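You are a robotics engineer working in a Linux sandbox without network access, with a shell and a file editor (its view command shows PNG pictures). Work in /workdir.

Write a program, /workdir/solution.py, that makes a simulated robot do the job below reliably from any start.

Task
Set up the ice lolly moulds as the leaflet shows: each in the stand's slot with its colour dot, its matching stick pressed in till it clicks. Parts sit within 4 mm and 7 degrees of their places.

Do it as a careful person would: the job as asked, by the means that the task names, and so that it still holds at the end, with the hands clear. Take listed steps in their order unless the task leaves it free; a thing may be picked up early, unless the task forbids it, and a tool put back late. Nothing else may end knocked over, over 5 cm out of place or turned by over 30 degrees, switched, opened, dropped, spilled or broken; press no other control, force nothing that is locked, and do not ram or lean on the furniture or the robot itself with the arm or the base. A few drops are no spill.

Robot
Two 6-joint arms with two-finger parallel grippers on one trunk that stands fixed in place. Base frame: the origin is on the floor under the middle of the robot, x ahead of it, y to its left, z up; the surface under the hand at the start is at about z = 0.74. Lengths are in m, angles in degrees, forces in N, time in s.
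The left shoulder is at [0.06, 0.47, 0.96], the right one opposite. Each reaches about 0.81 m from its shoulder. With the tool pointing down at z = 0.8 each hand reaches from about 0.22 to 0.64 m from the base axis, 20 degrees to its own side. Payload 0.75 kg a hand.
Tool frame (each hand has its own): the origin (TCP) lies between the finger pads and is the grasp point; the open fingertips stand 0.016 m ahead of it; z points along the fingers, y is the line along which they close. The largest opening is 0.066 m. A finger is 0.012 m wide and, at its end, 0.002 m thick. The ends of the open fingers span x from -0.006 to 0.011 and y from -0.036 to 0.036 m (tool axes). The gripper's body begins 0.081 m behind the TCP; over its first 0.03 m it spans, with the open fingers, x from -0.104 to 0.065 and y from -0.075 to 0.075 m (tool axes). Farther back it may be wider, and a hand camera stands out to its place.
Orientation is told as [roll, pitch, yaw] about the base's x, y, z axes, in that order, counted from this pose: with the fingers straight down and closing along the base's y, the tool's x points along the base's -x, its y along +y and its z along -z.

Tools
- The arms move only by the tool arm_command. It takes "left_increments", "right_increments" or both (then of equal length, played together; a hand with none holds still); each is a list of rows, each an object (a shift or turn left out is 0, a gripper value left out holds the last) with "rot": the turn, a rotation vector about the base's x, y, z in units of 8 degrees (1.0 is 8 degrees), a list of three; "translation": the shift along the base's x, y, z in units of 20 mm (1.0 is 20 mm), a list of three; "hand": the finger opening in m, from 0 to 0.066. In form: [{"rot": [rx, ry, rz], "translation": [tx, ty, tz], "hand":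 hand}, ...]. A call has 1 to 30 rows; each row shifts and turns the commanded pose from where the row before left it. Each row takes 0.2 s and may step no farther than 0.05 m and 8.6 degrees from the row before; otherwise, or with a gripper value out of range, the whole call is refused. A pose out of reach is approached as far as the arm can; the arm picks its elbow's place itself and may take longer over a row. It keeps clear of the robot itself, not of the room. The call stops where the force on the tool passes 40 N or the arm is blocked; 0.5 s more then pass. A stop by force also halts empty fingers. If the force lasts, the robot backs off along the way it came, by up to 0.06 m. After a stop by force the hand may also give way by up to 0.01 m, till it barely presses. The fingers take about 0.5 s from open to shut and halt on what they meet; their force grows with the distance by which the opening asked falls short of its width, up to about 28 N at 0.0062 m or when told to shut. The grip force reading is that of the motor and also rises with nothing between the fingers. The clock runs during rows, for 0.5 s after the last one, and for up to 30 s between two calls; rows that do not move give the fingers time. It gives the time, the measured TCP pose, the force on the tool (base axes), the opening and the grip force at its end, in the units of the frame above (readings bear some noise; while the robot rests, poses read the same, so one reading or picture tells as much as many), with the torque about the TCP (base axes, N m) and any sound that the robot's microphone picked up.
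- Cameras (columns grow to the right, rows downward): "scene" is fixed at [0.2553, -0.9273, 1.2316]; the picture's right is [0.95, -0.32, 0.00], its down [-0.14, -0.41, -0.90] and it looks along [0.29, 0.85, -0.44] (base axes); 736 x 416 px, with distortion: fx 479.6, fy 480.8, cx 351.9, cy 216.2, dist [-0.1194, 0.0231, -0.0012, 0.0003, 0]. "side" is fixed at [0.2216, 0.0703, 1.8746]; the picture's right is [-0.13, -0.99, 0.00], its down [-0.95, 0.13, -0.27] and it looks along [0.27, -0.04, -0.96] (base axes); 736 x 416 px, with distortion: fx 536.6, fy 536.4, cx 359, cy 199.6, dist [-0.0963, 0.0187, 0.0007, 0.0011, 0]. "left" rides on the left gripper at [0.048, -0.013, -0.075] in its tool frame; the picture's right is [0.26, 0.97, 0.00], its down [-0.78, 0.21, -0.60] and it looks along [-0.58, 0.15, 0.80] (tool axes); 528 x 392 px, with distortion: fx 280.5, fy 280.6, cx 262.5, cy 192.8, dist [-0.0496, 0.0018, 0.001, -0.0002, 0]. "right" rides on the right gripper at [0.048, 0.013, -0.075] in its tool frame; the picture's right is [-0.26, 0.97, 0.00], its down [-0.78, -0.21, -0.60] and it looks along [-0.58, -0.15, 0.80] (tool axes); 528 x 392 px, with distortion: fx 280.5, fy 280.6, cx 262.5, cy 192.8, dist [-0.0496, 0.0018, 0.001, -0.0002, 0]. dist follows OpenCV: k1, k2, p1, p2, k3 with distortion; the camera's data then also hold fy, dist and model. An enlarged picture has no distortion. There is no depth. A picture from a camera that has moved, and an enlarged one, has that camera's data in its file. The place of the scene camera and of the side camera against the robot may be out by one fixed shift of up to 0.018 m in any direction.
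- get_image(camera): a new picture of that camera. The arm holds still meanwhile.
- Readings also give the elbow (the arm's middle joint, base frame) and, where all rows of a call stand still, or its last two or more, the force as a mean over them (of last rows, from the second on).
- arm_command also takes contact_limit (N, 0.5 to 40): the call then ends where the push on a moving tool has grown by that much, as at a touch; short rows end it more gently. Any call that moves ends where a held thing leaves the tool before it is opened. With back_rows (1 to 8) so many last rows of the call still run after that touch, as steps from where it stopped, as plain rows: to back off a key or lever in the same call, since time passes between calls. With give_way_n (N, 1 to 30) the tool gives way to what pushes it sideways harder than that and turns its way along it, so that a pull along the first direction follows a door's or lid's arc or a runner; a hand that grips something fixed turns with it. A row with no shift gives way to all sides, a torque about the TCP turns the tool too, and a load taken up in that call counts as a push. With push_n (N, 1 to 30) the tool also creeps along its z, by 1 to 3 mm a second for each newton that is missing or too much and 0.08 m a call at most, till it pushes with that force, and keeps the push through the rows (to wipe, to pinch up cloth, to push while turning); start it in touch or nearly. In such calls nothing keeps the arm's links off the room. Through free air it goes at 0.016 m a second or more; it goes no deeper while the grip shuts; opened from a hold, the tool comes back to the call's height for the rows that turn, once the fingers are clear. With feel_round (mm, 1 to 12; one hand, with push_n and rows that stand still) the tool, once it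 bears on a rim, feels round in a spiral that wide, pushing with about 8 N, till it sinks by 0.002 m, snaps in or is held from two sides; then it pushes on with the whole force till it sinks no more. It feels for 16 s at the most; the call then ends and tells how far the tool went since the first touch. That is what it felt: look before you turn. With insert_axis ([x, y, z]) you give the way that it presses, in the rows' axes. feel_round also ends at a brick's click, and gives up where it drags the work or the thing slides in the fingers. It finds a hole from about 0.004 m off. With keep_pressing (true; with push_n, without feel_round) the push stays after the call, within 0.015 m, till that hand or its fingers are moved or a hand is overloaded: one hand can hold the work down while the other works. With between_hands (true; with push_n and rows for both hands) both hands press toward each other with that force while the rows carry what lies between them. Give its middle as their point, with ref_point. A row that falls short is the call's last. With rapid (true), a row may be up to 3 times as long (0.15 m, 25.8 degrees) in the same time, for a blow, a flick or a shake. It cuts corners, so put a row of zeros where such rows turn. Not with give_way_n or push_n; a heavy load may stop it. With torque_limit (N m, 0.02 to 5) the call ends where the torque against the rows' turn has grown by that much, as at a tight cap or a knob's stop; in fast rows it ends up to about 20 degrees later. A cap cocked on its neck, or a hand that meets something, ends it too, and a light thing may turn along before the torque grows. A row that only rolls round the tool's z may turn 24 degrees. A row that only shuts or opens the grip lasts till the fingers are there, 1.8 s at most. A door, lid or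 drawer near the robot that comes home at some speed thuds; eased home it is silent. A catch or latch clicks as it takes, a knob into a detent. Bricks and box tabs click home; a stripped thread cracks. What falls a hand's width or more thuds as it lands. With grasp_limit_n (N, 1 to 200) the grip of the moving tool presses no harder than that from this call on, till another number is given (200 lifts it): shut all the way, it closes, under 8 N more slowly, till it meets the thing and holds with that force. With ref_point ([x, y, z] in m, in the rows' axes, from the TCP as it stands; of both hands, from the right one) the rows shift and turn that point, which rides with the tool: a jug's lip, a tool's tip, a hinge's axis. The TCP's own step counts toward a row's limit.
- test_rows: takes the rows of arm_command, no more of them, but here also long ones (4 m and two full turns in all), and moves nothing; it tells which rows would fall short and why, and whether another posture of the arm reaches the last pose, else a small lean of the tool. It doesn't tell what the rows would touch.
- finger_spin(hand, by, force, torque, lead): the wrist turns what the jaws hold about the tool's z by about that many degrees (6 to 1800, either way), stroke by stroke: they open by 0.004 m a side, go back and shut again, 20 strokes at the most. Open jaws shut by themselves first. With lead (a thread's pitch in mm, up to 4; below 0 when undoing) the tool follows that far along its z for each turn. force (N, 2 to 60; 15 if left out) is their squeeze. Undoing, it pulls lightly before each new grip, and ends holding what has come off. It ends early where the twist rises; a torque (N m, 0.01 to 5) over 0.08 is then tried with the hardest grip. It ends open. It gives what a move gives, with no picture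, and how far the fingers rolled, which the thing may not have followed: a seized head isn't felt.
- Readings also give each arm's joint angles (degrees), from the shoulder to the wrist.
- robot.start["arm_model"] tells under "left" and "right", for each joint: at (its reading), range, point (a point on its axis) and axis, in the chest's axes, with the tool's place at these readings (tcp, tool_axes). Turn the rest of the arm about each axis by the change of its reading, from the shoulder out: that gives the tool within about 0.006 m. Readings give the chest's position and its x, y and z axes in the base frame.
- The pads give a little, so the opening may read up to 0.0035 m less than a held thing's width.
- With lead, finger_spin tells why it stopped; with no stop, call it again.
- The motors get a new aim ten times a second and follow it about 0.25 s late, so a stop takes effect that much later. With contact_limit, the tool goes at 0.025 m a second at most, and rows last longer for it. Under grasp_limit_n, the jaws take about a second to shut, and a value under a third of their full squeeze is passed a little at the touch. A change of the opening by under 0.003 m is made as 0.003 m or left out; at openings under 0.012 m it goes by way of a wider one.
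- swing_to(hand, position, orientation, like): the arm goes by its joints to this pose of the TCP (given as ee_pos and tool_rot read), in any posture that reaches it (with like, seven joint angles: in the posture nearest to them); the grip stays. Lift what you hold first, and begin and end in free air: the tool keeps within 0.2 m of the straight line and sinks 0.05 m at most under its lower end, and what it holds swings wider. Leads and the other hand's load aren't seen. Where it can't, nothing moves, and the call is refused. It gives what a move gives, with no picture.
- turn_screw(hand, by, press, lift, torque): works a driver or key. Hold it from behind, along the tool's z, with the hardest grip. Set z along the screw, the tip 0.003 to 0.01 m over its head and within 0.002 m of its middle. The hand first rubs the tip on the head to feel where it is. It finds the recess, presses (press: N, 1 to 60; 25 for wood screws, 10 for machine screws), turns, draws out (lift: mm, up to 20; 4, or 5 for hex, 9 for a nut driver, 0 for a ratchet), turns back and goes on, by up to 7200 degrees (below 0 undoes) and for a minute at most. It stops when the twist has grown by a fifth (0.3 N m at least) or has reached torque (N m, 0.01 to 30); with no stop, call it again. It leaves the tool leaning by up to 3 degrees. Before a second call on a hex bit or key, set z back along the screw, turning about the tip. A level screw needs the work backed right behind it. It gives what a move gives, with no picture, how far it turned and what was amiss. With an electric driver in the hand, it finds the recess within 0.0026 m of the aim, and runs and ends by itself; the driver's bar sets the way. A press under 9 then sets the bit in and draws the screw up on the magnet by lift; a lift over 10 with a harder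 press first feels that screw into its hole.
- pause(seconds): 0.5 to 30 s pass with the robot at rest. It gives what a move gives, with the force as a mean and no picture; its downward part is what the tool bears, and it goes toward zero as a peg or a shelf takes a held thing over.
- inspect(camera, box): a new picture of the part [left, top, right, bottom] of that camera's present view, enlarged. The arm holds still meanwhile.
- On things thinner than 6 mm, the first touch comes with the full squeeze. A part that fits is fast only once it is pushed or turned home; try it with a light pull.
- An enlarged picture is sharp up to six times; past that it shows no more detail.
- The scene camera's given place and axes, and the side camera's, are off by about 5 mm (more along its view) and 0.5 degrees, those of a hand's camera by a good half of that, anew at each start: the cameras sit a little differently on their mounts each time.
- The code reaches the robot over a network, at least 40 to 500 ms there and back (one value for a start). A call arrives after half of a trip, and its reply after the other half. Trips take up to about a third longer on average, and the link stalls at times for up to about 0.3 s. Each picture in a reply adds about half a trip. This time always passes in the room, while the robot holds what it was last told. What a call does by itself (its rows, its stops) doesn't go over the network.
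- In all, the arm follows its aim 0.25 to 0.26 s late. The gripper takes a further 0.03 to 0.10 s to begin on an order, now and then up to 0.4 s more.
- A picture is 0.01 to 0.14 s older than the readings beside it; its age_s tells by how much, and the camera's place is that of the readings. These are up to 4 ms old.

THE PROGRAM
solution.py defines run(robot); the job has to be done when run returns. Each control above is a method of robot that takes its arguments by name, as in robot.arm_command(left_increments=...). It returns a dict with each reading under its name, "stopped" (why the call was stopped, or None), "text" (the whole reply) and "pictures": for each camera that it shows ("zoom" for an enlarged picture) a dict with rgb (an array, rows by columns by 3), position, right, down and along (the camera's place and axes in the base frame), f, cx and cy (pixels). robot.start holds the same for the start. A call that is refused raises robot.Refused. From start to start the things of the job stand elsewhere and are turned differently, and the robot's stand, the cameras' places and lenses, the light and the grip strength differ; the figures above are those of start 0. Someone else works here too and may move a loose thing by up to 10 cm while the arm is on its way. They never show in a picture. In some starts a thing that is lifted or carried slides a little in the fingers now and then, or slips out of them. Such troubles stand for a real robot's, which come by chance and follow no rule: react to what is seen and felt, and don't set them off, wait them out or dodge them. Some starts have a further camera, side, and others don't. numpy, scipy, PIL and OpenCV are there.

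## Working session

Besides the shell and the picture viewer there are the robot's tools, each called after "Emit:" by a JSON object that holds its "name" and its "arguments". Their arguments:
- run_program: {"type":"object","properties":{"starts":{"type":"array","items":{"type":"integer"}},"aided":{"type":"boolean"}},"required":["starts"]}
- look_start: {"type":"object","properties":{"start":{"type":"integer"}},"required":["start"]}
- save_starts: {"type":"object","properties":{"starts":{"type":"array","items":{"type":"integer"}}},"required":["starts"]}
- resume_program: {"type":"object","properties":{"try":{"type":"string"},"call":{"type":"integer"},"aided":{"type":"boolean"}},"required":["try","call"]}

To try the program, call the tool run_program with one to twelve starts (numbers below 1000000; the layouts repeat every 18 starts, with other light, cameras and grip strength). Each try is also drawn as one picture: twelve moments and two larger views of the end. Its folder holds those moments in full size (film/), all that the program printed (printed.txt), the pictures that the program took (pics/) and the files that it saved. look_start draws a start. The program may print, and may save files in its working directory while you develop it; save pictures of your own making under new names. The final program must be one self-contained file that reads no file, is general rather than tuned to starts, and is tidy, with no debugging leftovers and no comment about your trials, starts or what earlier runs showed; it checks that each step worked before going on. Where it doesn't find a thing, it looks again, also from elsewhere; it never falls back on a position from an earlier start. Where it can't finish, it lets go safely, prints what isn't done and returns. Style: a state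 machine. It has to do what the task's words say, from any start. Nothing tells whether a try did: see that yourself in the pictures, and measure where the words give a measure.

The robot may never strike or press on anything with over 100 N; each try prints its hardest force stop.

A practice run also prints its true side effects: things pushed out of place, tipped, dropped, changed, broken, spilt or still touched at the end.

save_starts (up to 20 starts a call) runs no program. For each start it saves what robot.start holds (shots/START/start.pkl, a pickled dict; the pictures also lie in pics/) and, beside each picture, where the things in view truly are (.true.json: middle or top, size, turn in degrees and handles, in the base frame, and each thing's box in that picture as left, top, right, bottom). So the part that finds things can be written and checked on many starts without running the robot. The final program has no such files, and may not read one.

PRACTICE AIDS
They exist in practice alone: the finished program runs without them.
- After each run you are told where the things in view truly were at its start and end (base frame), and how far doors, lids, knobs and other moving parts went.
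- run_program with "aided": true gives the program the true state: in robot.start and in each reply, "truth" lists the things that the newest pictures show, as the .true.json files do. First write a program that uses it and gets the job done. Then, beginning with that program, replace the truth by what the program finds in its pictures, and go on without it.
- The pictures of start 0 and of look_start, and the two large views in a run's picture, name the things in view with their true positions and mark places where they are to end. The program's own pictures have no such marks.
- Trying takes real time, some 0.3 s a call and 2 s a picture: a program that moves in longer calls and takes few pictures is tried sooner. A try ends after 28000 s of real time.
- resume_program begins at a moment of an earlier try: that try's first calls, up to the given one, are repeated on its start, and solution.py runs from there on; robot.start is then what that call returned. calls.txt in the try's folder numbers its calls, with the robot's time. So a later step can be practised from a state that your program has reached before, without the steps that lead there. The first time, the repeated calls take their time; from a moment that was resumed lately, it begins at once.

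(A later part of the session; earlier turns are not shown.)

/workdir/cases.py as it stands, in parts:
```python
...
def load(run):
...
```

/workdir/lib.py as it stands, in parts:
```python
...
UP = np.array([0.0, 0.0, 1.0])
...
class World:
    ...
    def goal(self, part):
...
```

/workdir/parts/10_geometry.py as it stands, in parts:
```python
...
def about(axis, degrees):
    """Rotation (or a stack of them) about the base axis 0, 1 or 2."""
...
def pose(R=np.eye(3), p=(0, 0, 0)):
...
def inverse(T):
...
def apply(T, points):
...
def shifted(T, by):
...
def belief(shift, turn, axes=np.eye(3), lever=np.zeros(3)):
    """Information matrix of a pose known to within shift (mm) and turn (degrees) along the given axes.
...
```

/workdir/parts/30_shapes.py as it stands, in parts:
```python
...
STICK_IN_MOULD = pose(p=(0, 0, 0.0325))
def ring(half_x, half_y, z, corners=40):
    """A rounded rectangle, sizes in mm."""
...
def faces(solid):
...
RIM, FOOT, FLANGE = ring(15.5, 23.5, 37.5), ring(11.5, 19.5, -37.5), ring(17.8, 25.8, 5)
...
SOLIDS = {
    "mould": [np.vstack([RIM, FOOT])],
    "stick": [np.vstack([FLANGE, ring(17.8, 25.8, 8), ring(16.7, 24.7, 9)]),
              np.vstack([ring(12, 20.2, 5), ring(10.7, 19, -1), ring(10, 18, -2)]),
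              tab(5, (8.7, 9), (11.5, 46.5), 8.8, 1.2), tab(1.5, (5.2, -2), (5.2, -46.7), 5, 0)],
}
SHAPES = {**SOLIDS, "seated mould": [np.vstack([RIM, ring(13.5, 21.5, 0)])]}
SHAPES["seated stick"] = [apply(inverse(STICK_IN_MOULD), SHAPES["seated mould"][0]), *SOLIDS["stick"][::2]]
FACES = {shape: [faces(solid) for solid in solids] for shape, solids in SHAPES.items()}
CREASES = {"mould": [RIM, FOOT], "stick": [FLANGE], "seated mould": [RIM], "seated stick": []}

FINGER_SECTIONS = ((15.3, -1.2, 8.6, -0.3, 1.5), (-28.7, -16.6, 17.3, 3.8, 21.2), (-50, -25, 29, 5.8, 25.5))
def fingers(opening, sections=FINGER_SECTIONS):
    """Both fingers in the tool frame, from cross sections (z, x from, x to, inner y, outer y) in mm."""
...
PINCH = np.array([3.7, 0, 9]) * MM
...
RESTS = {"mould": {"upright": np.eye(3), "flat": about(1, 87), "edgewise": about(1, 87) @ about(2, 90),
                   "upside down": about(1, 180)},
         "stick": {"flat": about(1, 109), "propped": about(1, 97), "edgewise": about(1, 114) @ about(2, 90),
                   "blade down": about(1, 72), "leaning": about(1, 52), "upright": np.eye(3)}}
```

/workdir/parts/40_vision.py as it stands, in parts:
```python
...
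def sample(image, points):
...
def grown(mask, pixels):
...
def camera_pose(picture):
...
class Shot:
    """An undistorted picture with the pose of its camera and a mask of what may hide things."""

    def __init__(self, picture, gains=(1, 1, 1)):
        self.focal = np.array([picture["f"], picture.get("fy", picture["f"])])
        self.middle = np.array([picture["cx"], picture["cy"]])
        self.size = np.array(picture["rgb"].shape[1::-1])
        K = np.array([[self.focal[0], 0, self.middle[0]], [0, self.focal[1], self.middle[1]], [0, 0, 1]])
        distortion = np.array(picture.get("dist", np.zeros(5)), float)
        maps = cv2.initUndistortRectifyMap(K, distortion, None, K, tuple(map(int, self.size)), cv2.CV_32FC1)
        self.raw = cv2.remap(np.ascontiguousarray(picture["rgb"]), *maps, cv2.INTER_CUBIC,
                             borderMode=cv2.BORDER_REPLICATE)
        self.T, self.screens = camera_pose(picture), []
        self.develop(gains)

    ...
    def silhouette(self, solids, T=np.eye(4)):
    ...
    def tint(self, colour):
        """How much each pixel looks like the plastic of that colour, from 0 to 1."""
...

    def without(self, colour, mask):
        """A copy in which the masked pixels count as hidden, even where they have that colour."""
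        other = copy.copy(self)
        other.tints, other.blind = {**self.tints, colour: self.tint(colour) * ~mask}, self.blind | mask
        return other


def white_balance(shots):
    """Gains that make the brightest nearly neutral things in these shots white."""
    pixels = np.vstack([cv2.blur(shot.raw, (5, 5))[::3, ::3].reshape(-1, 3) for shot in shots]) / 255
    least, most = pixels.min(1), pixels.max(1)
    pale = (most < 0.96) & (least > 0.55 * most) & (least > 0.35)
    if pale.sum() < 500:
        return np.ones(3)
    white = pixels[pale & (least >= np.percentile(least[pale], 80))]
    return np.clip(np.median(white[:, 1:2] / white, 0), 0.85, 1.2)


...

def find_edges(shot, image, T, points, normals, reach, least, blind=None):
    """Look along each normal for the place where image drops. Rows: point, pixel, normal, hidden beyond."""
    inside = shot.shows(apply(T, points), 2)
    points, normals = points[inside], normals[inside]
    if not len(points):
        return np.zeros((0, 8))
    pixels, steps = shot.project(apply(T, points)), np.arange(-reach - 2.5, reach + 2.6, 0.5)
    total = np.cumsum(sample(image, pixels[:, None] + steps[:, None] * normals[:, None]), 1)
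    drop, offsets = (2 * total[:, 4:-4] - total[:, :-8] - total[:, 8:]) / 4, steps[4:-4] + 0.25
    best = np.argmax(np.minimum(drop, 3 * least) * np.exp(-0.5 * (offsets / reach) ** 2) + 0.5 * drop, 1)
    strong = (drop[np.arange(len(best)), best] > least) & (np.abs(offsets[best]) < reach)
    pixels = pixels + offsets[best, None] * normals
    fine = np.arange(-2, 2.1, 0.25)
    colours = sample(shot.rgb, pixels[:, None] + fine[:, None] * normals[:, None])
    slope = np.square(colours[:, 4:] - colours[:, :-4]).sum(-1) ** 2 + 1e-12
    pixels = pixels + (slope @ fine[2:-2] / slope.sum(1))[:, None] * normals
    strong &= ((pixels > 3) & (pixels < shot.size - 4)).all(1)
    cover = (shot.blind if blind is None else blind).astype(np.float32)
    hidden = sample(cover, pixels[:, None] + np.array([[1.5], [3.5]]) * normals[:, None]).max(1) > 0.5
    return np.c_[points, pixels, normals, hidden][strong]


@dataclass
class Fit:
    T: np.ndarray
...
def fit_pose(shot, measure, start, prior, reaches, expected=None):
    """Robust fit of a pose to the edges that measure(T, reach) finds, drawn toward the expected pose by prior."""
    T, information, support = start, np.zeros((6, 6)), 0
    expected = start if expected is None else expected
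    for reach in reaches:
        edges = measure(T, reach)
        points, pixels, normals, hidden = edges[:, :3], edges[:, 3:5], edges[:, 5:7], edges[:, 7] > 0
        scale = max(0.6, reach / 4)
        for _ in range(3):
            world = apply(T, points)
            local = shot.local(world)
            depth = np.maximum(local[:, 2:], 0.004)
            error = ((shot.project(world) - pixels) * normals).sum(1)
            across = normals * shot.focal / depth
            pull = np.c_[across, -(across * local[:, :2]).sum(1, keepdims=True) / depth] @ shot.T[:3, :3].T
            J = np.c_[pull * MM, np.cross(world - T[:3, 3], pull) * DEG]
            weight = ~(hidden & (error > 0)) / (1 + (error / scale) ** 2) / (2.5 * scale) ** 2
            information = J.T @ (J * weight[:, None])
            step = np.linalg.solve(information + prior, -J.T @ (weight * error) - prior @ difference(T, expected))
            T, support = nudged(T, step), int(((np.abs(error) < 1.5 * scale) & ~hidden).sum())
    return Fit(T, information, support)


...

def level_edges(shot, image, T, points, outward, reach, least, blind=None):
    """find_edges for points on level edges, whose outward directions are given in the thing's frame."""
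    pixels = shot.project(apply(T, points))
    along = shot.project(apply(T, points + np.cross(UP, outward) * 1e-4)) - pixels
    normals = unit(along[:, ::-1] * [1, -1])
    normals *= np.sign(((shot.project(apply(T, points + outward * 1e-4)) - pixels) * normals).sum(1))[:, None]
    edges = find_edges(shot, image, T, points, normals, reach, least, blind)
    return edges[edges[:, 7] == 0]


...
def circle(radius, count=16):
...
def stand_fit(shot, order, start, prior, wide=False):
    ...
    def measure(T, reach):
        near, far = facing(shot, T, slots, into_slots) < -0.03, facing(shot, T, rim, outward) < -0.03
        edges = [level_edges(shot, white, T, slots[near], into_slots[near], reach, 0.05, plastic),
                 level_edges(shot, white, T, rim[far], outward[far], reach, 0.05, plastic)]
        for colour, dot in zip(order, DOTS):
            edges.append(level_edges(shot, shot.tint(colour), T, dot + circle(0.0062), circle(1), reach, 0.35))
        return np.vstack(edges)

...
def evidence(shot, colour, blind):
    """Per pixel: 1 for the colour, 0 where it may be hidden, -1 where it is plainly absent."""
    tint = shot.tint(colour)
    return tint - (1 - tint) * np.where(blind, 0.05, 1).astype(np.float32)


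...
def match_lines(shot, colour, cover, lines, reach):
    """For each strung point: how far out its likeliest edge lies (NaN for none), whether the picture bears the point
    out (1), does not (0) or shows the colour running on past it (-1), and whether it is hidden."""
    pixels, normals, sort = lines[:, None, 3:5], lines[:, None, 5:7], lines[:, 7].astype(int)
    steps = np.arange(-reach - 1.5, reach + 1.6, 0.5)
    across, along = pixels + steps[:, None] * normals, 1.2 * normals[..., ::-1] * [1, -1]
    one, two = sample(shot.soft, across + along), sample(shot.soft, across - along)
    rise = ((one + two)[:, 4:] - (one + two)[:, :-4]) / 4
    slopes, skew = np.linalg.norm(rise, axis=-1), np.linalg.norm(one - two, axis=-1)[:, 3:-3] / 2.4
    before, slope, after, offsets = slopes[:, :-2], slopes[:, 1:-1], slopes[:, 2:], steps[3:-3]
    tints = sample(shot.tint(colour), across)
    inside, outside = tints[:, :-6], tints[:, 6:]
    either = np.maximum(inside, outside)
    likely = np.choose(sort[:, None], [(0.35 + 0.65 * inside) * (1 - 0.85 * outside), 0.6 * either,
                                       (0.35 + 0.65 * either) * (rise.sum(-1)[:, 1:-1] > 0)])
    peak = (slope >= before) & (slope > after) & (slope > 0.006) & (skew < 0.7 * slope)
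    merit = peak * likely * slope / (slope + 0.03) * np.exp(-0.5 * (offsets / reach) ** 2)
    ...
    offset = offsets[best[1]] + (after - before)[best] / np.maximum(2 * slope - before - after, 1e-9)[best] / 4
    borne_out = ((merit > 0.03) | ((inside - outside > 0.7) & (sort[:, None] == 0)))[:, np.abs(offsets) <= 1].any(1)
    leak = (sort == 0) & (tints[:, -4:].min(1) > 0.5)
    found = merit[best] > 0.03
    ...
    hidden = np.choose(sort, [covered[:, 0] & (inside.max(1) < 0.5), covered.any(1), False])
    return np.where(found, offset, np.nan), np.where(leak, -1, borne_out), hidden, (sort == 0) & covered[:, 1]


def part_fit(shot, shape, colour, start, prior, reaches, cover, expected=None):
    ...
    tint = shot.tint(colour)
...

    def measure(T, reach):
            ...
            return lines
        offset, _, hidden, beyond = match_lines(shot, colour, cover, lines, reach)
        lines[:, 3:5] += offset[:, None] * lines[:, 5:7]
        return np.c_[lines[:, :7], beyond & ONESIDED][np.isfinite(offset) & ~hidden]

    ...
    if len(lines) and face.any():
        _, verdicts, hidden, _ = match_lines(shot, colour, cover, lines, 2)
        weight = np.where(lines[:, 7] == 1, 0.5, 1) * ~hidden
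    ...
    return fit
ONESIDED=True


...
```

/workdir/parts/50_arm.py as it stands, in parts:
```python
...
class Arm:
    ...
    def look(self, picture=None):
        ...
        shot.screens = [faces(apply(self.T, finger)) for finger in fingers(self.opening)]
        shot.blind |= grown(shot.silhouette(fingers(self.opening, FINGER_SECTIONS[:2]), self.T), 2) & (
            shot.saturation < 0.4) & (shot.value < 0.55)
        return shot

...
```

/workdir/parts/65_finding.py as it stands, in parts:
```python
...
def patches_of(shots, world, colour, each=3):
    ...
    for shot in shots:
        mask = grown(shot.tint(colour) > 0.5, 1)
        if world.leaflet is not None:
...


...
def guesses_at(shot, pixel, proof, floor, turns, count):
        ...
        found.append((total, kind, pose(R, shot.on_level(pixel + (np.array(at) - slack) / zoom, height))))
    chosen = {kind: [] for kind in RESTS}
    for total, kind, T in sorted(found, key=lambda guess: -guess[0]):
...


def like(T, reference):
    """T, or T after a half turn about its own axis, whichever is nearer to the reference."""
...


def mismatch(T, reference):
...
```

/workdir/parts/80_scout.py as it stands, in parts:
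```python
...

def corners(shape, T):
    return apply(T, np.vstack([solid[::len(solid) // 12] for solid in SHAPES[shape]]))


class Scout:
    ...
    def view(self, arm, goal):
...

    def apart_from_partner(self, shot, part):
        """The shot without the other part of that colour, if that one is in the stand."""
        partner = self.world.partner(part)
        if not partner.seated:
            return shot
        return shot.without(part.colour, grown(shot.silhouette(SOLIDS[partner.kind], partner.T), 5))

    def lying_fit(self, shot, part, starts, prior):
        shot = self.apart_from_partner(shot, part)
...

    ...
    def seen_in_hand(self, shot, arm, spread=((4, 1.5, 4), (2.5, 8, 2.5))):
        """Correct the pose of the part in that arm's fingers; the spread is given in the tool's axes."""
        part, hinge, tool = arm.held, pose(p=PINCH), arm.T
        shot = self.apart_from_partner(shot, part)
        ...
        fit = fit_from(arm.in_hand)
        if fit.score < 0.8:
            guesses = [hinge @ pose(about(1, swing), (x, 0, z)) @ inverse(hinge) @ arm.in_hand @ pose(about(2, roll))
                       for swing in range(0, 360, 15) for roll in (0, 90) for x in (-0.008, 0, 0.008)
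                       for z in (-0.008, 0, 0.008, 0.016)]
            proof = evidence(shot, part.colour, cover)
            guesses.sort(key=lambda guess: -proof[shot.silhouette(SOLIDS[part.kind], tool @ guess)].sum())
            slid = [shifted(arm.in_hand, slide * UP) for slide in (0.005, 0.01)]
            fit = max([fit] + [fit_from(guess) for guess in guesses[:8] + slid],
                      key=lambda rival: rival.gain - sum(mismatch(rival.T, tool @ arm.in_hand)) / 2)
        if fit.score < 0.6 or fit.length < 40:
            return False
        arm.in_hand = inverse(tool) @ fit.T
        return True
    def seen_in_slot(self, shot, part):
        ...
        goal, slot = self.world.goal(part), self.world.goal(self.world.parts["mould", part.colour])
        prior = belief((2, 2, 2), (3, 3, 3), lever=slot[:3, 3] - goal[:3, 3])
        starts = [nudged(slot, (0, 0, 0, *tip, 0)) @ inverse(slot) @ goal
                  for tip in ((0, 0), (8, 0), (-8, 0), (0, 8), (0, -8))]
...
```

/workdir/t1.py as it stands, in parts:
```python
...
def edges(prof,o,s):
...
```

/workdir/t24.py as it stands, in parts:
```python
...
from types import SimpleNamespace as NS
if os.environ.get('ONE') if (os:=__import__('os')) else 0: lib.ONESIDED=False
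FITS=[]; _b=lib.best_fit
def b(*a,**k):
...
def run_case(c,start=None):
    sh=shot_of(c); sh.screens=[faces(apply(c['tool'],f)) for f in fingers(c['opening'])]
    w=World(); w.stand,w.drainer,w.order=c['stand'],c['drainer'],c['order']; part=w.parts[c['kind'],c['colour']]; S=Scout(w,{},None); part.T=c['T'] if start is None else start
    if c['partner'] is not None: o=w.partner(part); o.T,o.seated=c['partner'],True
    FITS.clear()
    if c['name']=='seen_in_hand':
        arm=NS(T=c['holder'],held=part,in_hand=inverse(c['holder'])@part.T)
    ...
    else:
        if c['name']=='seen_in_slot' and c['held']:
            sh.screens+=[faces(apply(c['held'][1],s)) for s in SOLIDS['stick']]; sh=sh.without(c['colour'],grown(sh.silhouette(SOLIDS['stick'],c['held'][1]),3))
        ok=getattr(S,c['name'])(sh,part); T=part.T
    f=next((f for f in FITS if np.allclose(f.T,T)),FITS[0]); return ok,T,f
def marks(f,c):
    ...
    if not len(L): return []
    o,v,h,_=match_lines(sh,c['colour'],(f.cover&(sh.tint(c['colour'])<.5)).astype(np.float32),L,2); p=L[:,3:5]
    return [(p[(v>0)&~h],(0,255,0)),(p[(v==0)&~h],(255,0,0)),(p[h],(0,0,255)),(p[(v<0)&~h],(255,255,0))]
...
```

View /workdir/pics/a.png

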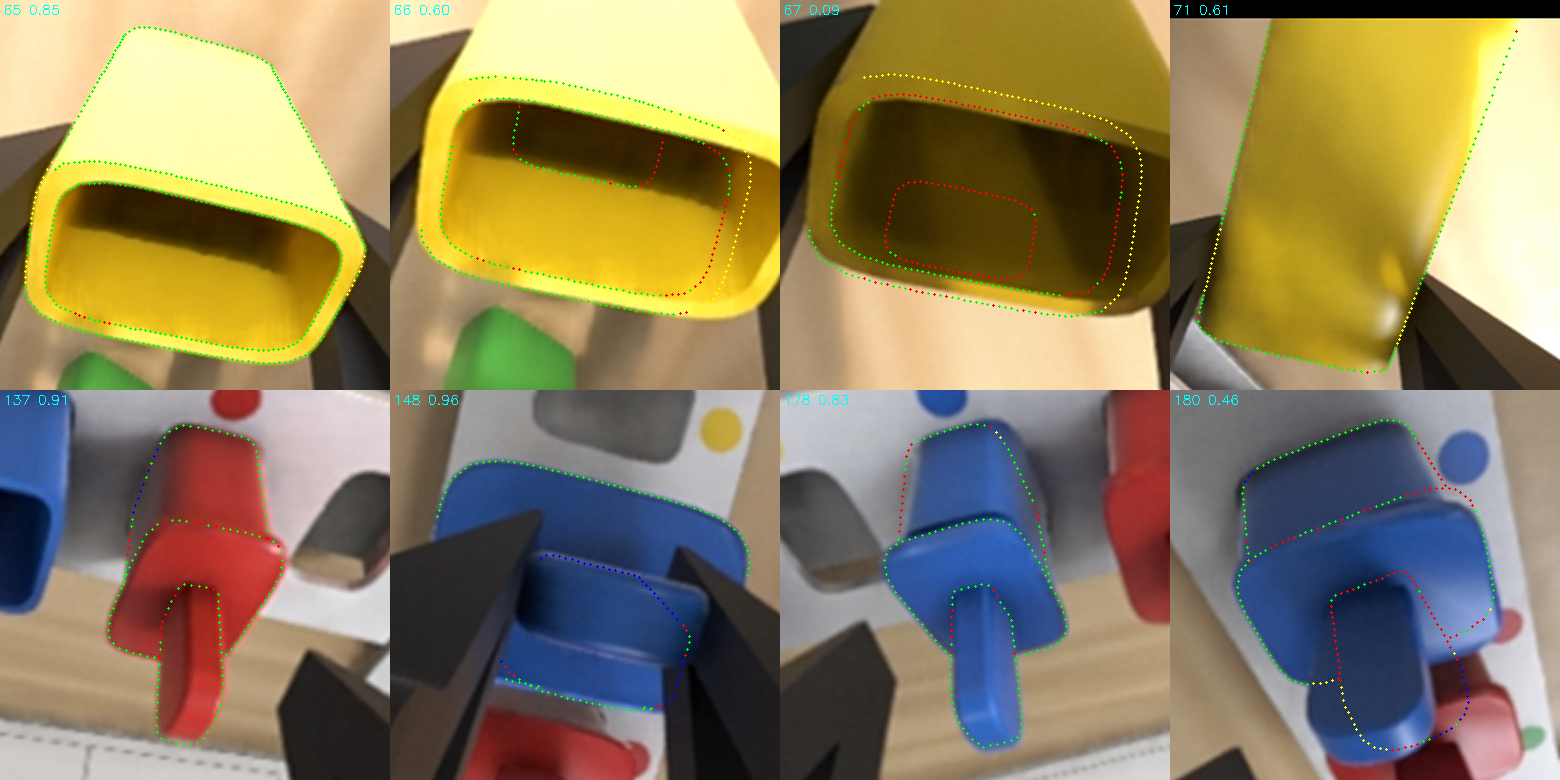

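```bash
cd /workdir && python - <<'EOF'
s=open('parts/40_vision.py').read()
a=s.index("    def without("); b=s.index("def white_balance(")
s=s[:a]+'''    def own(self, colour):
        return self.tint(colour) * ~self.alike

    def with_twin(self, kind, T):
        """A copy that allows for another part of the colour sought, at pose T."""
        other = copy.copy(self)
        other.alike = self.alike | grown(self.silhouette(SOLIDS[kind], T), 4)
        other.screens = self.screens + [faces(apply(T, solid)) for solid in SOLIDS[kind]]
        return other


'''+s[b:]
s=s.replace('''        self.T, self.screens = camera_pose(picture), []
''','''        self.T, self.screens, self.alike = camera_pose(picture), [], np.zeros(self.raw.shape[:2], bool)
''')
s=s.replace('''    """An undistorted picture with the pose of its camera and a mask of what may hide things."""
''','''    """An undistorted picture with the pose of its camera, the solids known to be in the way (screens), and masks
    of what may hide a part (blind) and of what may have its colour without being it (alike)."""
''')
s=s.replace('''    tint = shot.tint(colour)
    return tint - (1 - tint) * np.where(blind, 0.05, 1).astype(np.float32)''','''    tint = shot.own(colour)
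    return tint - (1 - tint) * np.where(blind | shot.alike | (shot.value > 0.97), 0.05, 1).astype(np.float32)''')
s=s.replace('''    tints = sample(shot.tint(colour), across)
    inside, outside = tints[:, :-6], tints[:, 6:]
    either = np.maximum(inside, outside)
''','''    tints = sample(shot.tint(colour), across)
    inside, either = tints[:, :-6], np.maximum(tints[:, :-6], tints[:, 6:])
    outside = tints[:, 6:] * (1 - sample(shot.alike.view(np.uint8), across[:, 6:]))
''')
s=s.replace("((inside - outside > 0.7)","((inside - tints[:, 6:] > 0.7)").replace("(tints[:, -4:].min(1) > 0.5)","(outside[:, -4:].min(1) > 0.5)")
s=s.replace(", hidden, (sort == 0) & covered[:, 1]\n",", hidden\n").replace("offset, _, hidden, beyond = match","offset, _, hidden = match").replace("_, verdicts, hidden, _ = match","_, verdicts, hidden = match")
s=s.replace("        return np.c_[lines[:, :7], beyond & ONESIDED][np.isfinite(offset) & ~hidden]","        return lines[np.isfinite(offset) & ~hidden]").replace("ONESIDED=True\n","")
s=s.replace('''        points, pixels, normals, hidden = edges[:, :3], edges[:, 3:5], edges[:, 5:7], edges[:, 7] > 0
''','''        points, pixels, normals = edges[:, :3], edges[:, 3:5], edges[:, 5:7]
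''').replace("weight = ~(hidden & (error > 0)) / (1","weight = 1 / (1").replace("int(((np.abs(error) < 1.5 * scale) & ~hidden).sum())","int((np.abs(error) < 1.5 * scale).sum())")
s=s.replace('''def find_edges(shot, image, T, points, normals, reach, least, blind=None):
    """Look along each normal for the place where image drops. Rows: point, pixel, normal, hidden beyond."""''','''def find_edges(shot, image, T, points, normals, reach, least, blind):
    """Look along each normal for the place where image drops, short of what is blind. Rows: point, pixel, normal."""''')
s=s.replace("return np.zeros((0, 8))","return np.zeros((0, 7))")
s=s.replace('''    cover = (shot.blind if blind is None else blind).astype(np.float32)
    hidden = sample(cover, pixels[:, None] + np.array([[1.5], [3.5]]) * normals[:, None]).max(1) > 0.5
    return np.c_[points, pixels, normals, hidden][strong]''','''    hidden = sample(blind.view(np.uint8), pixels[:, None] + np.array([[1.5], [3.5]]) * normals[:, None]).any(1)
    return np.c_[points, pixels, normals][strong & ~hidden]''')
s=s.replace("outward, reach, least, blind=None):","outward, reach, least, blind):").replace('''    edges = find_edges(shot, image, T, points, normals, reach, least, blind)
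    return edges[edges[:, 7] == 0]''','''    return find_edges(shot, image, T, points, normals, reach, least, blind)''')
s=s.replace("            edges.append(level_edges(shot, shot.tint(colour), T, dot + circle(0.0062), circle(1), reach, 0.35))","            edges.append(level_edges(shot, shot.tint(colour), T, dot + circle(0.0062), circle(1), reach, 0.35,\n                                     shot.blind))")
open('parts/40_vision.py','w').write(s)
s=open('parts/50_arm.py').read()
s=s.replace('''        shot.blind |= grown(shot.silhouette(fingers(self.opening, FINGER_SECTIONS[:2]), self.T), 2) & (
            shot.saturation < 0.4) & (shot.value < 0.55)
''','''        shot.alike = grown(shot.silhouette(fingers(self.opening), self.T), 2) & (shot.value < 0.5)
        shot.blind |= shot.alike & (shot.saturation < 0.4)
''')
open('parts/50_arm.py','w').write(s)
s=open('parts/65_finding.py').read()
s=s.replace("mask = grown(shot.tint(colour) > 0.5, 1)","mask = grown(shot.own(colour) > 0.5, 1)")
open('parts/65_finding.py','w').write(s)
s=open('parts/30_shapes.py').read()
s=s.replace('''SHAPES = {**SOLIDS, "seated mould": [np.vstack([RIM, ring(13.5, 21.5, 0)])]}
SHAPES["seated stick"] = [apply(inverse(STICK_IN_MOULD), SHAPES["seated mould"][0]), *SOLIDS["stick"][::2]]
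''','''SHAPES = {**SOLIDS, "seated mould": [np.vstack([RIM, ring(13.5, 21.5, 0)])], "seated stick": SOLIDS["stick"][::2]}
''').replace('"seated stick": []}','"seated stick": [FLANGE]}')
open('parts/30_shapes.py','w').write(s)
s=open('parts/80_scout.py').read()
a=s.index("    def apart_from_partner("); b=s.index("    def lying_fit(")
s=s[:a]+'''    def apart_from_partner(self, shot, part):
        """The shot, allowing for the other part of that colour if that one is in the stand or in the hand."""
        partner = self.world.partner(part)
        if partner is shot.arm.held:
            return shot.with_twin(partner.kind, shot.arm.T @ shot.arm.in_hand)
        return shot.with_twin(partner.kind, partner.T) if partner.seated else shot

'''+s[b:]
a=s.index("        if fit.score < 0.8:\n            guesses"); b=s.index("        arm.in_hand = inverse(tool) @ fit.T")
s=s[:a]+'''        if fit.score < 0.8:
            proof = evidence(shot, part.colour, cover)
            guesses = sorted(PINCHED, key=lambda guess: -proof[shot.silhouette(SOLIDS[part.kind], tool @ guess)].sum())
            guesses = [shifted(arm.in_hand, slide * UP) for slide in (0.005, 0.01)] + unlike(guesses[:80], 10, 20)[:12]
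            rivals = [rival for rival in map(fit_from, guesses) if rival.score > 0.7]
            fit = max([fit] + rivals, key=lambda rival: rival.gain - sum(mismatch(rival.T, tool @ arm.in_hand)) / 2)
        if fit.score < 0.6 or fit.length < 40:
            return False
'''+s[b:]
s=s.replace("part, hinge, tool = arm.held, pose(p=PINCH), arm.T","part, tool = arm.held, arm.T")
s=s.replace('''

def corners(''','''# Ways in which a part can lie between the fingers.
PINCHED = [pose(about(1, swing), PINCH) @ pose(about(2, roll), (x, 0, z)) for swing in range(0, 360, 15)
           for roll in (0, 90) for x in (-0.008, 0, 0.008) for z in np.arange(-0.036, 0.04, 0.009)]


def corners(''')
s=s.replace('''        prior = belief((2, 2, 2), (3, 3, 3), lever=slot[:3, 3] - goal[:3, 3])
''','''        shot, prior = self.apart_from_partner(shot, part), belief((2, 2, 2), (3, 3, 3), lever=slot[:3, 3] - goal[:3, 3])
''')
open('parts/80_scout.py','w').write(s)
s=open('parts/65_finding.py').read()
a=s.index("    chosen = {kind: [] for kind in RESTS}"); b=s.index("def like(")
s=s[:a]+'''    found.sort(key=lambda guess: -guess[0])
    return [(kind, T) for kind in RESTS
            for T in unlike([T for total, sort, T in found if sort == kind and total > 0][:12 * count], 99, 30)[:count]]


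'''+s[b:]
s=s.replace('''@dataclass
class Sighting:''','''def unlike(poses, distance, angle):
    """The poses without those that are within this distance (mm) and angle (degrees) of an earlier one."""
    kept = []
    for T in poses:
        if all(np.greater(mismatch(T, other), (distance, angle)).any() for other in kept):
            kept.append(T)
    return kept


@dataclass
class Sighting:''')
open('parts/65_finding.py','w').write(s)
s=open('t24.py').read()
s=s.replace("if os.environ.get('ONE') if (os:=__import__('os')) else 0: lib.ONESIDED=False\n","")
s=s.replace("    w=World();","    sh.alike=grown(sh.silhouette(fingers(c['opening']),c['tool']),2)&(sh.value<.5)\n    w=World();")
s=s.replace("    FITS.clear()\n","    FITS.clear(); sh.arm=NS(held=c['held'] and w.parts[c['held'][0],c['colour']],T=c['tool'],in_hand=c['held'] and inverse(c['tool'])@c['held'][1])\n")
a=s.index("        if c['name']=='seen_in_slot' and c['held']"); b=s.index("        ok=getattr(S")
s=s[:a]+s[b:]
s=s.replace("o,v,h,_=","o,v,h=")
open('t24.py','w').write(s)
s=open('t23.py').read(); open('t23.py','w').write(s.replace("o,v,h,_=","o,v,h="))
EOF
python build.py; python t24.py 021b;  python t24.py 021b 66 67 71 148 137 178 180 134 147 194 195 135
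```

```text
68 recognised ym False s0.05 L368 n1 [-42.2  46.2  24.4] -87
101 seen_in_hand om True s0.74 L205 n15 [-1.1 -0.3 10.9] 167
178 seen_in_slot bs True s0.94 L194 n1 [ 5.2 -2.4 -4.3] -3
('recognised', 'mould') 20 mean [  1.2   1.1  -0.3   0.8  95.4 348.6] sd [ 1.3  0.6  0.7  0.8  6.2 47.9]
('still_there', 'mould') 13 mean [  0.7   1.   -0.    0.9  97.4 329.4] sd [ 1.2  0.6  0.9  0.8  3.7 75.4]
('seen_in_hand', 'mould') 61 mean [  0.    0.6   0.3   3.1  96.4 312.2] sd [  1.    1.    1.5  21.1   4.7 117.3]
('seen_in_slot', 'mould') 11 mean [ -0.2  -0.4  -0.1   1.   94.5 355.7] sd [ 1.3  0.5  0.7  0.8  3.3 31.7]
('recognised', 'stick') 6 mean [ -0.2  -0.4   0.6   0.2  96.4 311.7] sd [ 2.1  0.5  0.4  0.4  2.3 13.6]
('still_there', 'stick') 6 mean [ -0.1  -0.3   0.6   0.4  95.1 238. ] sd [1.9 0.4 0.6 0.4 2.8 8. ]
('seen_in_hand', 'stick') 43 mean [  0.1  -0.7   0.5   0.   94.4 162.3] sd [ 1.4  0.8  0.8  0.8  4.4 41.6]
('seen_in_slot', 'stick') 3 mean [  2.6  -0.4  -2.7  -1.4  92.4 195.7] sd [ 1.8  1.6  1.2  1.7  1.4 11.1]
24.198735237121582
66 seen_in_hand ym True s0.99 L386 n15 [0.1 0.7 0.6] 1
67 seen_in_hand ym True s0.97 L380 n15 [ 0.   0.7 -0.1] 1
71 seen_in_hand ym True s0.94 L115 n1 [0.1 1.7 0.5] 2
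134 seen_in_slot rm True s0.94 L324 n1 [-0.9  0.1  0.7] 2
135 seen_in_hand rs True s0.94 L176 n1 [ 0.4  0.6 -0.5] -0
137 seen_in_slot rs True s0.90 L183 n1 [ 1.5 -0.3 -1.8] 1
147 seen_in_slot bm True s0.96 L371 n1 [-0.1 -0.1 -1.1] 0
148 seen_in_hand bs True s0.93 L129 n1 [-0.1 -0.6 -0.6] -2
178 seen_in_slot bs True s0.94 L194 n1 [ 5.2 -2.4 -4.3] -3
180 seen_in_slot bs True s0.93 L210 n1 [ 1.2  1.6 -1.9] -2
194 seen_in_slot pm True s0.88 L378 n1 [ 1.3 -0.2 -0.4] 0
195 seen_in_hand ps True s0.96 L143 n1 [ 0.1 -0.3  0.2] 0
3.8358049392700195
```

View /workdir/pics/a.png

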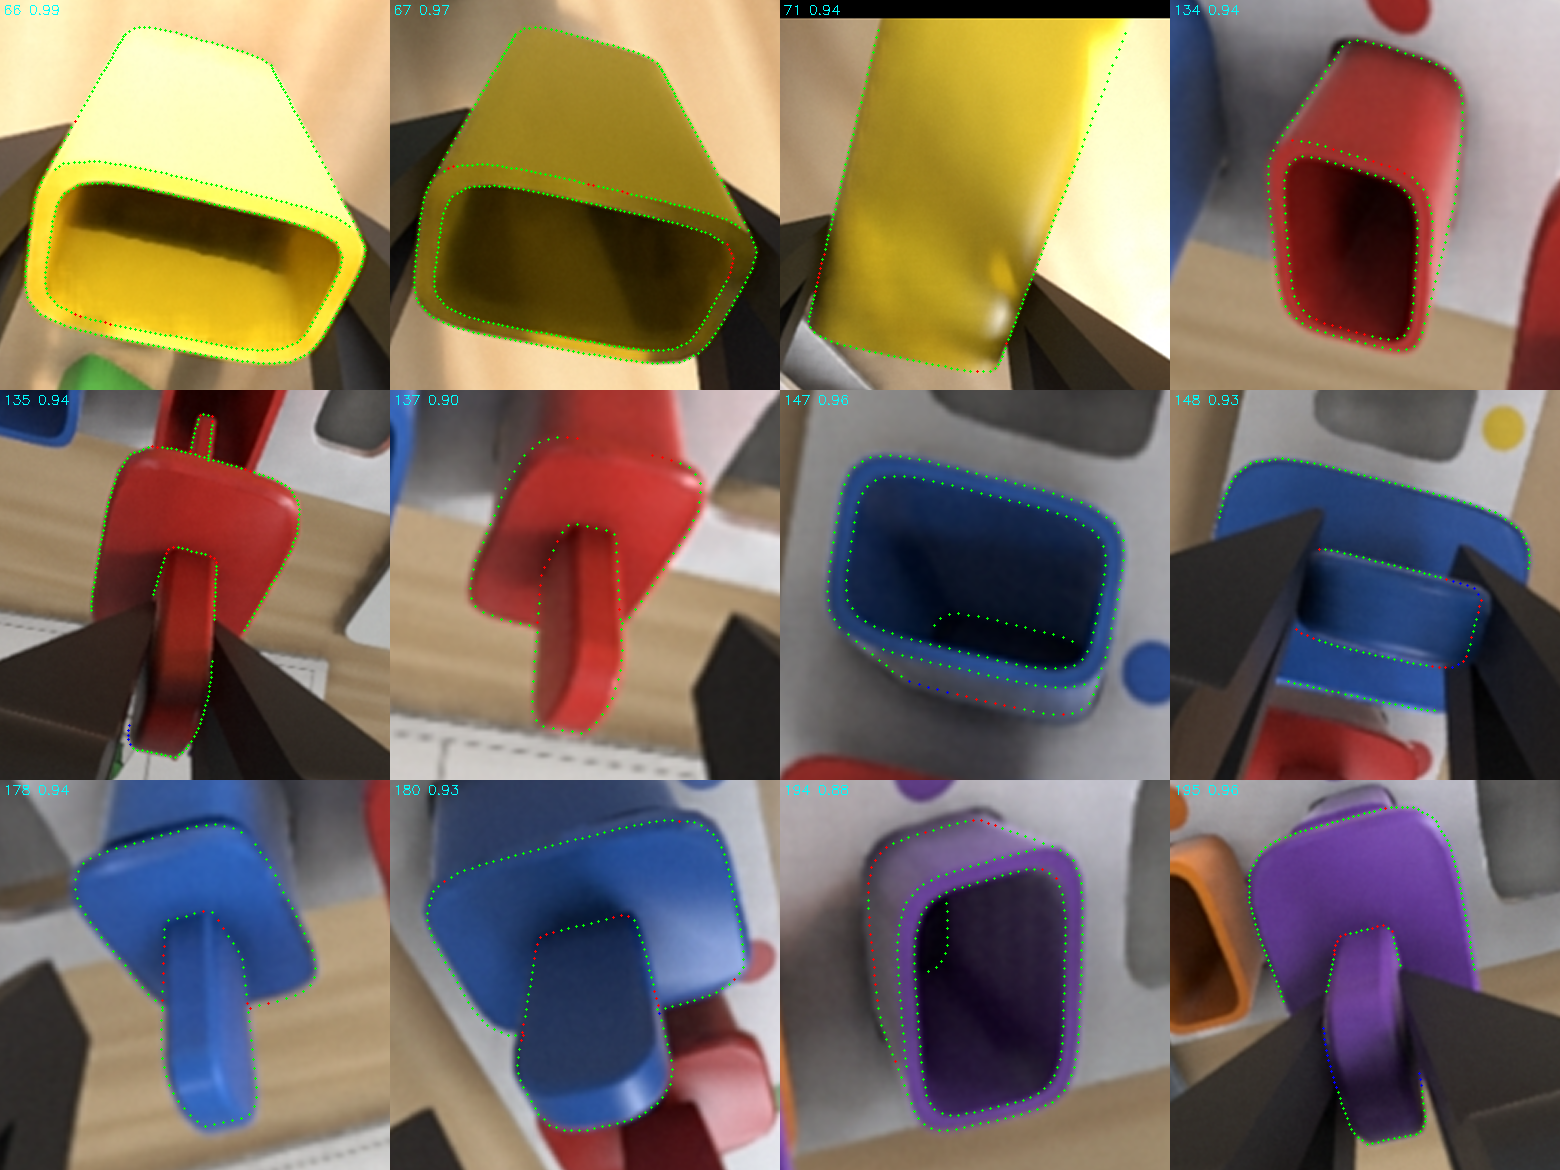

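```bash
cd /workdir && cat > t25.py <<'EOF'
from dev import *
np.set_printoptions(precision=2)
R=pickle.load(open('track.pkl','rb')); print(len(R),R[0].keys() if isinstance(R[0],dict) else type(R[0]))
for r in R:
    if 565<r['call']<635:
        legs=r['legs']; end=legs[-1][-1]; prev=legs[-1][-2] if len(legs[-1])>1 else (legs[-2][-1] if len(legs)>1 else r['q0'])
        print(r['call'],r['hand'][0],r['st'][:6],'move',(end-r['q0']).round(1),'way',np.sign((end-prev)*(abs(end-prev)*len(legs[-1])>.06)).astype(int),'e',(end-r['q']),'xyz',np.array(r['err'][:3]).round(1))
EOF
python t25.py
```

```text
431 dict_keys(['call', 'hand', 'q0', 'legs', 'cmd', 'q', 'st', 'err'])
566 r ['glide', 'hand_over', 'dev_run', '<module>'] move [-8.1 -7.6  5.8 -8.7  4.   3. ] way [-1 -1  1 -1  1  1] e [-0.37 -0.77 -0.55 -1.58 -0.21  1.83] xyz [-2.9  1.5 -4.7]
568 r ['travel', 'park', 'make_room_for', 'aim'] move [-12.1 -47.9  -7.3 -92.4  13.  -77.1] way [-1 -1 -1 -1  1 -1] e [-0.66  0.   -0.45  0.7   0.26 -0.97] xyz [-1.1  0.7 -2.7]
569 l ['travel', 'view', 'view_of', 'aim'] move [  5.3 -11.4  -3.  -86.7  17.4  46.5] way [ 1 -1 -1 -1  1  1] e [ 0.12 -0.7   0.84  0.05 -0.19  0.34] xyz [ 2.7 -1.3 -1.8]
571 l ['travel', 'aim', 'dev_run', '<module>'] move [ -0.3  19.  -32.1   0.9  11.4  -6.3] way [-1  1 -1  1  1 -1] e [ 0.04 -1.56  2.93 -0.26 -1.43  0.47] xyz [ 2.3 -2.9 -0.4]
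573 l ['glide', 'insert', 'dev_run', '<module>'] move [-0.1  0.5  8.1 -0.6 -8.   2.8] way [ 0  1  1 -1 -1  1] e [-0.06 -0.78  1.05  0.48 -0.72 -0.31] xyz [ 1.3  0.2 -2.2]
574 l ['glide', 'settle', 'insert', 'dev_run'] move [-0.1 -0.8  1.   0.5 -0.7 -0.3] way [-1 -1  1  1 -1 -1] e [ 0.04 -0.65  0.53 -0.03 -0.31  0.16] xyz [ 0.4  0.3 -4.1]
575 l ['glide', 'settle', 'insert', 'dev_run'] move [ 0.  -0.6  0.5 -0.  -0.3  0.2] way [ 0 -1  1  0 -1  1] e [ 0.07 -0.5   0.3  -0.01 -0.08  0.14] xyz [ 0.6  0.4 -3.7]
576 l ['glide', 'insert', 'dev_run', '<module>'] move [ 0.1 -0.   1.1 -0.2 -1.3  0.6] way [ 1  0  1 -1 -1  1] e [ 0.04 -0.02  0.84  0.12 -0.41  0.02] xyz [ 2.  -1.   4.6]
577 l ['press', 'press', 'dev_run', '<module>'] move [ 0.   0.7  1.3  0.3 -0.7  0.2] way [ 0  1  1  1 -1  1] e [ 0.01  0.27  0.68  0.37 -0.   -0.04] xyz [ 3.2 -1.9  7.3]
580 l ['glide', 'release', 'dev_run', '<module>'] move [ 1.4 -5.8  2.   0.1  4.   0.2] way [ 1 -1  1  1  1  1] e [ 0.1  -0.5   0.28 -0.32  0.02  0.28] xyz [ 0.3 -0.3 -3.9]
581 l ['travel', 'view', 'view_of', 'verify'] move [ 7.4 -0.7 -2.7 -1.2  5.4  6.3] way [ 1 -1 -1 -1  1  1] e [ 0.03 -0.36  0.27  0.28  0.11  0.06] xyz [ 1.5 -0.4 -1.8]
583 l ['travel', 'park', 'make_room_for', 'approach'] move [-46.7 -75.1  74.5  21.3  -7.9 -67.7] way [-1 -1  1  1 -1 -1] e [ 0.13 -0.53 -0.04  0.04  0.4   0.  ] xyz [ 2.1  0.3 -2.4]
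584 r ['travel', 'view', 'view_of', 'approach'] move [-10.3  39.9   2.8  -2.  -20.9 -11.9] way [-1  1  1 -1 -1 -1] e [-0.29 -0.3  -0.83  0.42  0.62 -0.93] xyz [-4.6  0.3 -4.6]
586 r ['travel', 'approach', 'dev_run', '<module>'] move [ 0.1  1.5 -2.9 -0.2  3.  -0.8] way [ 0  1 -1 -1  1 -1] e [-0.35 -0.21 -0.51  0.49  0.62 -0.67] xyz [-2.1  0.6 -3.1]
588 r ['glide', 'grasp', 'dev_run', '<module>'] move [-0.3  7.2  1.2  0.5 -8.  -0.8] way [ 0  1  1  0 -1  0] e [-0.47 -0.35 -0.33  0.09  0.37 -0.75] xyz [-2.6  2.3 -3. ]
589 r ['glide', 'settle', 'grasp', 'dev_run'] move [-0.5 -0.3 -0.3  0.1  0.4 -0.7] way [-1 -1 -1  1  1 -1] e [-0.25 -0.39  0.01  0.2   0.2  -0.7 ] xyz [-0.6  0.9 -2.2]
590 r ['glide', 'settle', 'grasp', 'dev_run'] move [-0.2 -0.4  0.   0.2  0.2 -0.7] way [-1 -1  0  1  1 -1] e [-0.24 -0.34 -0.02  0.15  0.27 -0.65] xyz [-0.4  1.  -2. ]
592 r ['glide', 'grasp', 'dev_run', '<module>'] move [-0.  -7.8 -1.2  0.1  9.  -0.1] way [ 0 -1 -1  1  1 -1] e [-0.28 -0.15  0.    0.2  -0.04 -0.63] xyz [-0.5  1.  -0.8]
594 r ['travel', 'hand_over', 'dev_run', '<module>'] move [ 32.8  36.  -51.3  65.4  31.7 -43.1] way [ 0  1  1  1 -1 -1] e [-0.53 -0.07 -0.88 -0.03  0.61  0.3 ] xyz [-5.6  1.4 -5.2]
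596 l ['travel', 'hand_over', 'dev_run', '<module>'] move [ 12.6  63.4  -6.6 102.5   6.9  87.8] way [ 1  1 -1  1  1  1] e [ 0.12 -0.66  0.8   0.12 -0.45 -0.26] xyz [ 2.4 -0.7 -0.9]
598 l ['glide', 'hand_over', 'dev_run', '<module>'] move [ 5.7  2.8 -4.8  3.7 -2.7 -0.1] way [ 1  1 -1  1 -1  1] e [-0.13 -0.45  0.79 -0.17 -0.05 -0.34] xyz [ 2.2 -2.4 -0. ]
600 l ['glide', 'hand_over', 'dev_run', '<module>'] move [ 4.1  2.  -3.6  3.  -2.8  1.1] way [ 1  1 -1  1 -1  1] e [-0.01 -0.24  0.76  0.1  -0.   -0.29] xyz [ 2.2 -1.9  1.2]
601 l ['glide', 'settle', 'hand_over', 'dev_run'] move [-0.  -0.2  0.8  0.1 -0.  -0.3] way [ 0 -1  1  1  0 -1] e [ 0.01 -0.22  0.68  0.19  0.01 -0.36] xyz [ 1.9 -1.5  0.8]
602 l ['glide', 'settle', 'hand_over', 'dev_run'] move [ 0.  -0.2  0.7  0.2  0.  -0.4] way [ 0 -1  1  1  0 -1] e [-0.   -0.14  0.57  0.08  0.07 -0.31] xyz [ 1.9 -1.4  1.1]
605 r ['glide', 'hand_over', 'dev_run', '<module>'] move [-5.8 -1.5 -2.8 -3.1  6.4  1.6] way [-1 -1 -1 -1  1  1] e [-0.27 -0.21 -0.19  0.48  0.13  0.05] xyz [-2.6  0.1 -4.1]
607 r ['travel', 'park', 'make_room_for', 'aim'] move [-18.7 -77.   51.4 -58.5 -19.4  51.7] way [-1 -1  1 -1 -1  1] e [-0.21  0.2  -0.52  0.2  -0.17 -0.46] xyz [-2.8 -0.2 -2.6]
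608 l ['travel', 'view', 'view_of', 'aim'] move [  5.1  -5.9 -35.2 -86.2  -9.9  35.8] way [ 1  1 -1 -1 -1  1] e [ 0.1  -0.77  1.29 -0.06 -0.68  0.07] xyz [ 2.4 -1.7 -0.3]
610 l ['travel', 'aim', 'dev_run', '<module>'] move [  2.8  22.5 -40.3  -6.3  15.8  12.3] way [ 1  1 -1 -1  1  1] e [-0.01 -1.41  2.38  0.31 -0.82 -0.36] xyz [ 2.2 -1.2 -2.1]
612 l ['glide', 'insert', 'dev_run', '<module>'] move [ -0.4  -2.2  13.7   3.  -10.9  -4.8] way [ 0  1  1  1 -1 -1] e [ 0.01 -1.1   1.56 -0.1  -0.98 -0.19] xyz [-0.2 -0.8 -3.5]
613 l ['glide', 'settle', 'insert', 'dev_run'] move [ 0.  -1.1  1.6 -0.1 -1.  -0.2] way [ 0 -1  1 -1 -1 -1] e [ 0.03 -1.03  1.5   0.35 -0.73 -0.26] xyz [ 1.5 -0.  -3.3]
614 l ['glide', 'settle', 'insert', 'dev_run'] move [ 0.  -1.   1.5  0.4 -0.7 -0.3] way [ 0 -1  1  1 -1 -1] e [ 0.02 -0.72  0.87  0.16 -0.27 -0.21] xyz [ 1.1 -0.2 -3.2]
615 l ['glide', 'insert', 'dev_run', '<module>'] move [ 0.  -0.3  1.8  0.4 -1.5 -0.8] way [ 0 -1  1  1 -1 -1] e [ 0.01 -0.26  1.7   0.23 -0.74 -0.38] xyz [ 2.7 -2.   6.8]
618 l ['glide', 'recover', 'dev_run', '<module>'] move [-0.1 -6.1  0.3 -0.8  5.4  2.1] way [-1 -1 -1 -1  1  1] e [ 0.1  -1.93  3.3   0.41 -1.57 -0.69] xyz [ 3.6 -0.8 -2.9]
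620 l ['travel', 'view', 'view_of', 'aim'] move [ -2.7 -17.9  35.    5.9 -11.8 -10.3] way [ 1  1  1  1 -1 -1] e [ 0.12 -0.54  0.7   0.05 -0.7  -0.07] xyz [ 0.9  0.4 -1.8]
622 l ['travel', 'aim', 'dev_run', '<module>'] move [  3.1  28.4 -53.7  -7.4  22.1  15. ] way [ 1  1 -1 -1  1  1] e [ 0.13  1.45 -3.18  0.15  1.44  0.52] xyz [ 1.   2.  -1.8]
624 l ['glide', 'insert', 'dev_run', '<module>'] move [ -0.3  -4.5  18.3   2.5 -13.3  -5.5] way [ 0  1  1  1 -1 -1] e [ 0.04 -1.21  1.23  0.04 -0.64 -0.37] xyz [ 0.1  0.3 -6.7]
625 l ['glide', 'settle', 'insert', 'dev_run'] move [ 0.  -1.2  1.2  0.  -0.6 -0.4] way [ 0 -1  1  0 -1 -1] e [-0.02 -1.02  0.93  0.31 -0.5  -0.38] xyz [ 0.1  0.7 -6.6]
626 l ['glide', 'settle', 'insert', 'dev_run'] move [-0.  -1.   0.9  0.3 -0.5 -0.4] way [ 0 -1  1  1 -1 -1] e [-0.03 -1.03  1.88  0.06 -0.99 -0.42] xyz [ 0.4 -1.2 -1. ]
627 l ['glide', 'insert', 'dev_run', '<module>'] move [-0.  -0.7  3.   0.3 -2.3 -1. ] way [ 0 -1  1  1 -1 -1] e [ 0.03 -0.39  1.66 -0.16 -0.86 -0.25] xyz [ 1.2 -1.9  5.4]
630 l ['glide', 'recover', 'dev_run', '<module>'] move [-0.1 -6.3  0.9 -0.6  5.1  1.9] way [-1 -1 -1 -1  1  1] e [ 0.11 -1.36  2.91  0.41 -1.25 -0.78] xyz [ 3.6 -0.5  1.3]
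632 l ['travel', 'put_back', 'dev_run', '<module>'] move [  -8.1  -31.7   74.1  -18.1    4.6 -127.5] way [ 0  1  1  0 -1 -1] e [ 0.1  -0.23  0.13  0.11 -0.02 -0.17] xyz [ 0.8  0.6 -1. ]
633 l ['glide', 'leave', 'put_back', 'dev_run'] move [ 0.1  3.2  1.   0.2 -4.4 -0.4] way [ 1  1  1  1 -1 -1] e [-0.09 -0.25  0.43  0.14 -0.39  0.1 ] xyz [ 0.8 -0.6  0.2]
```

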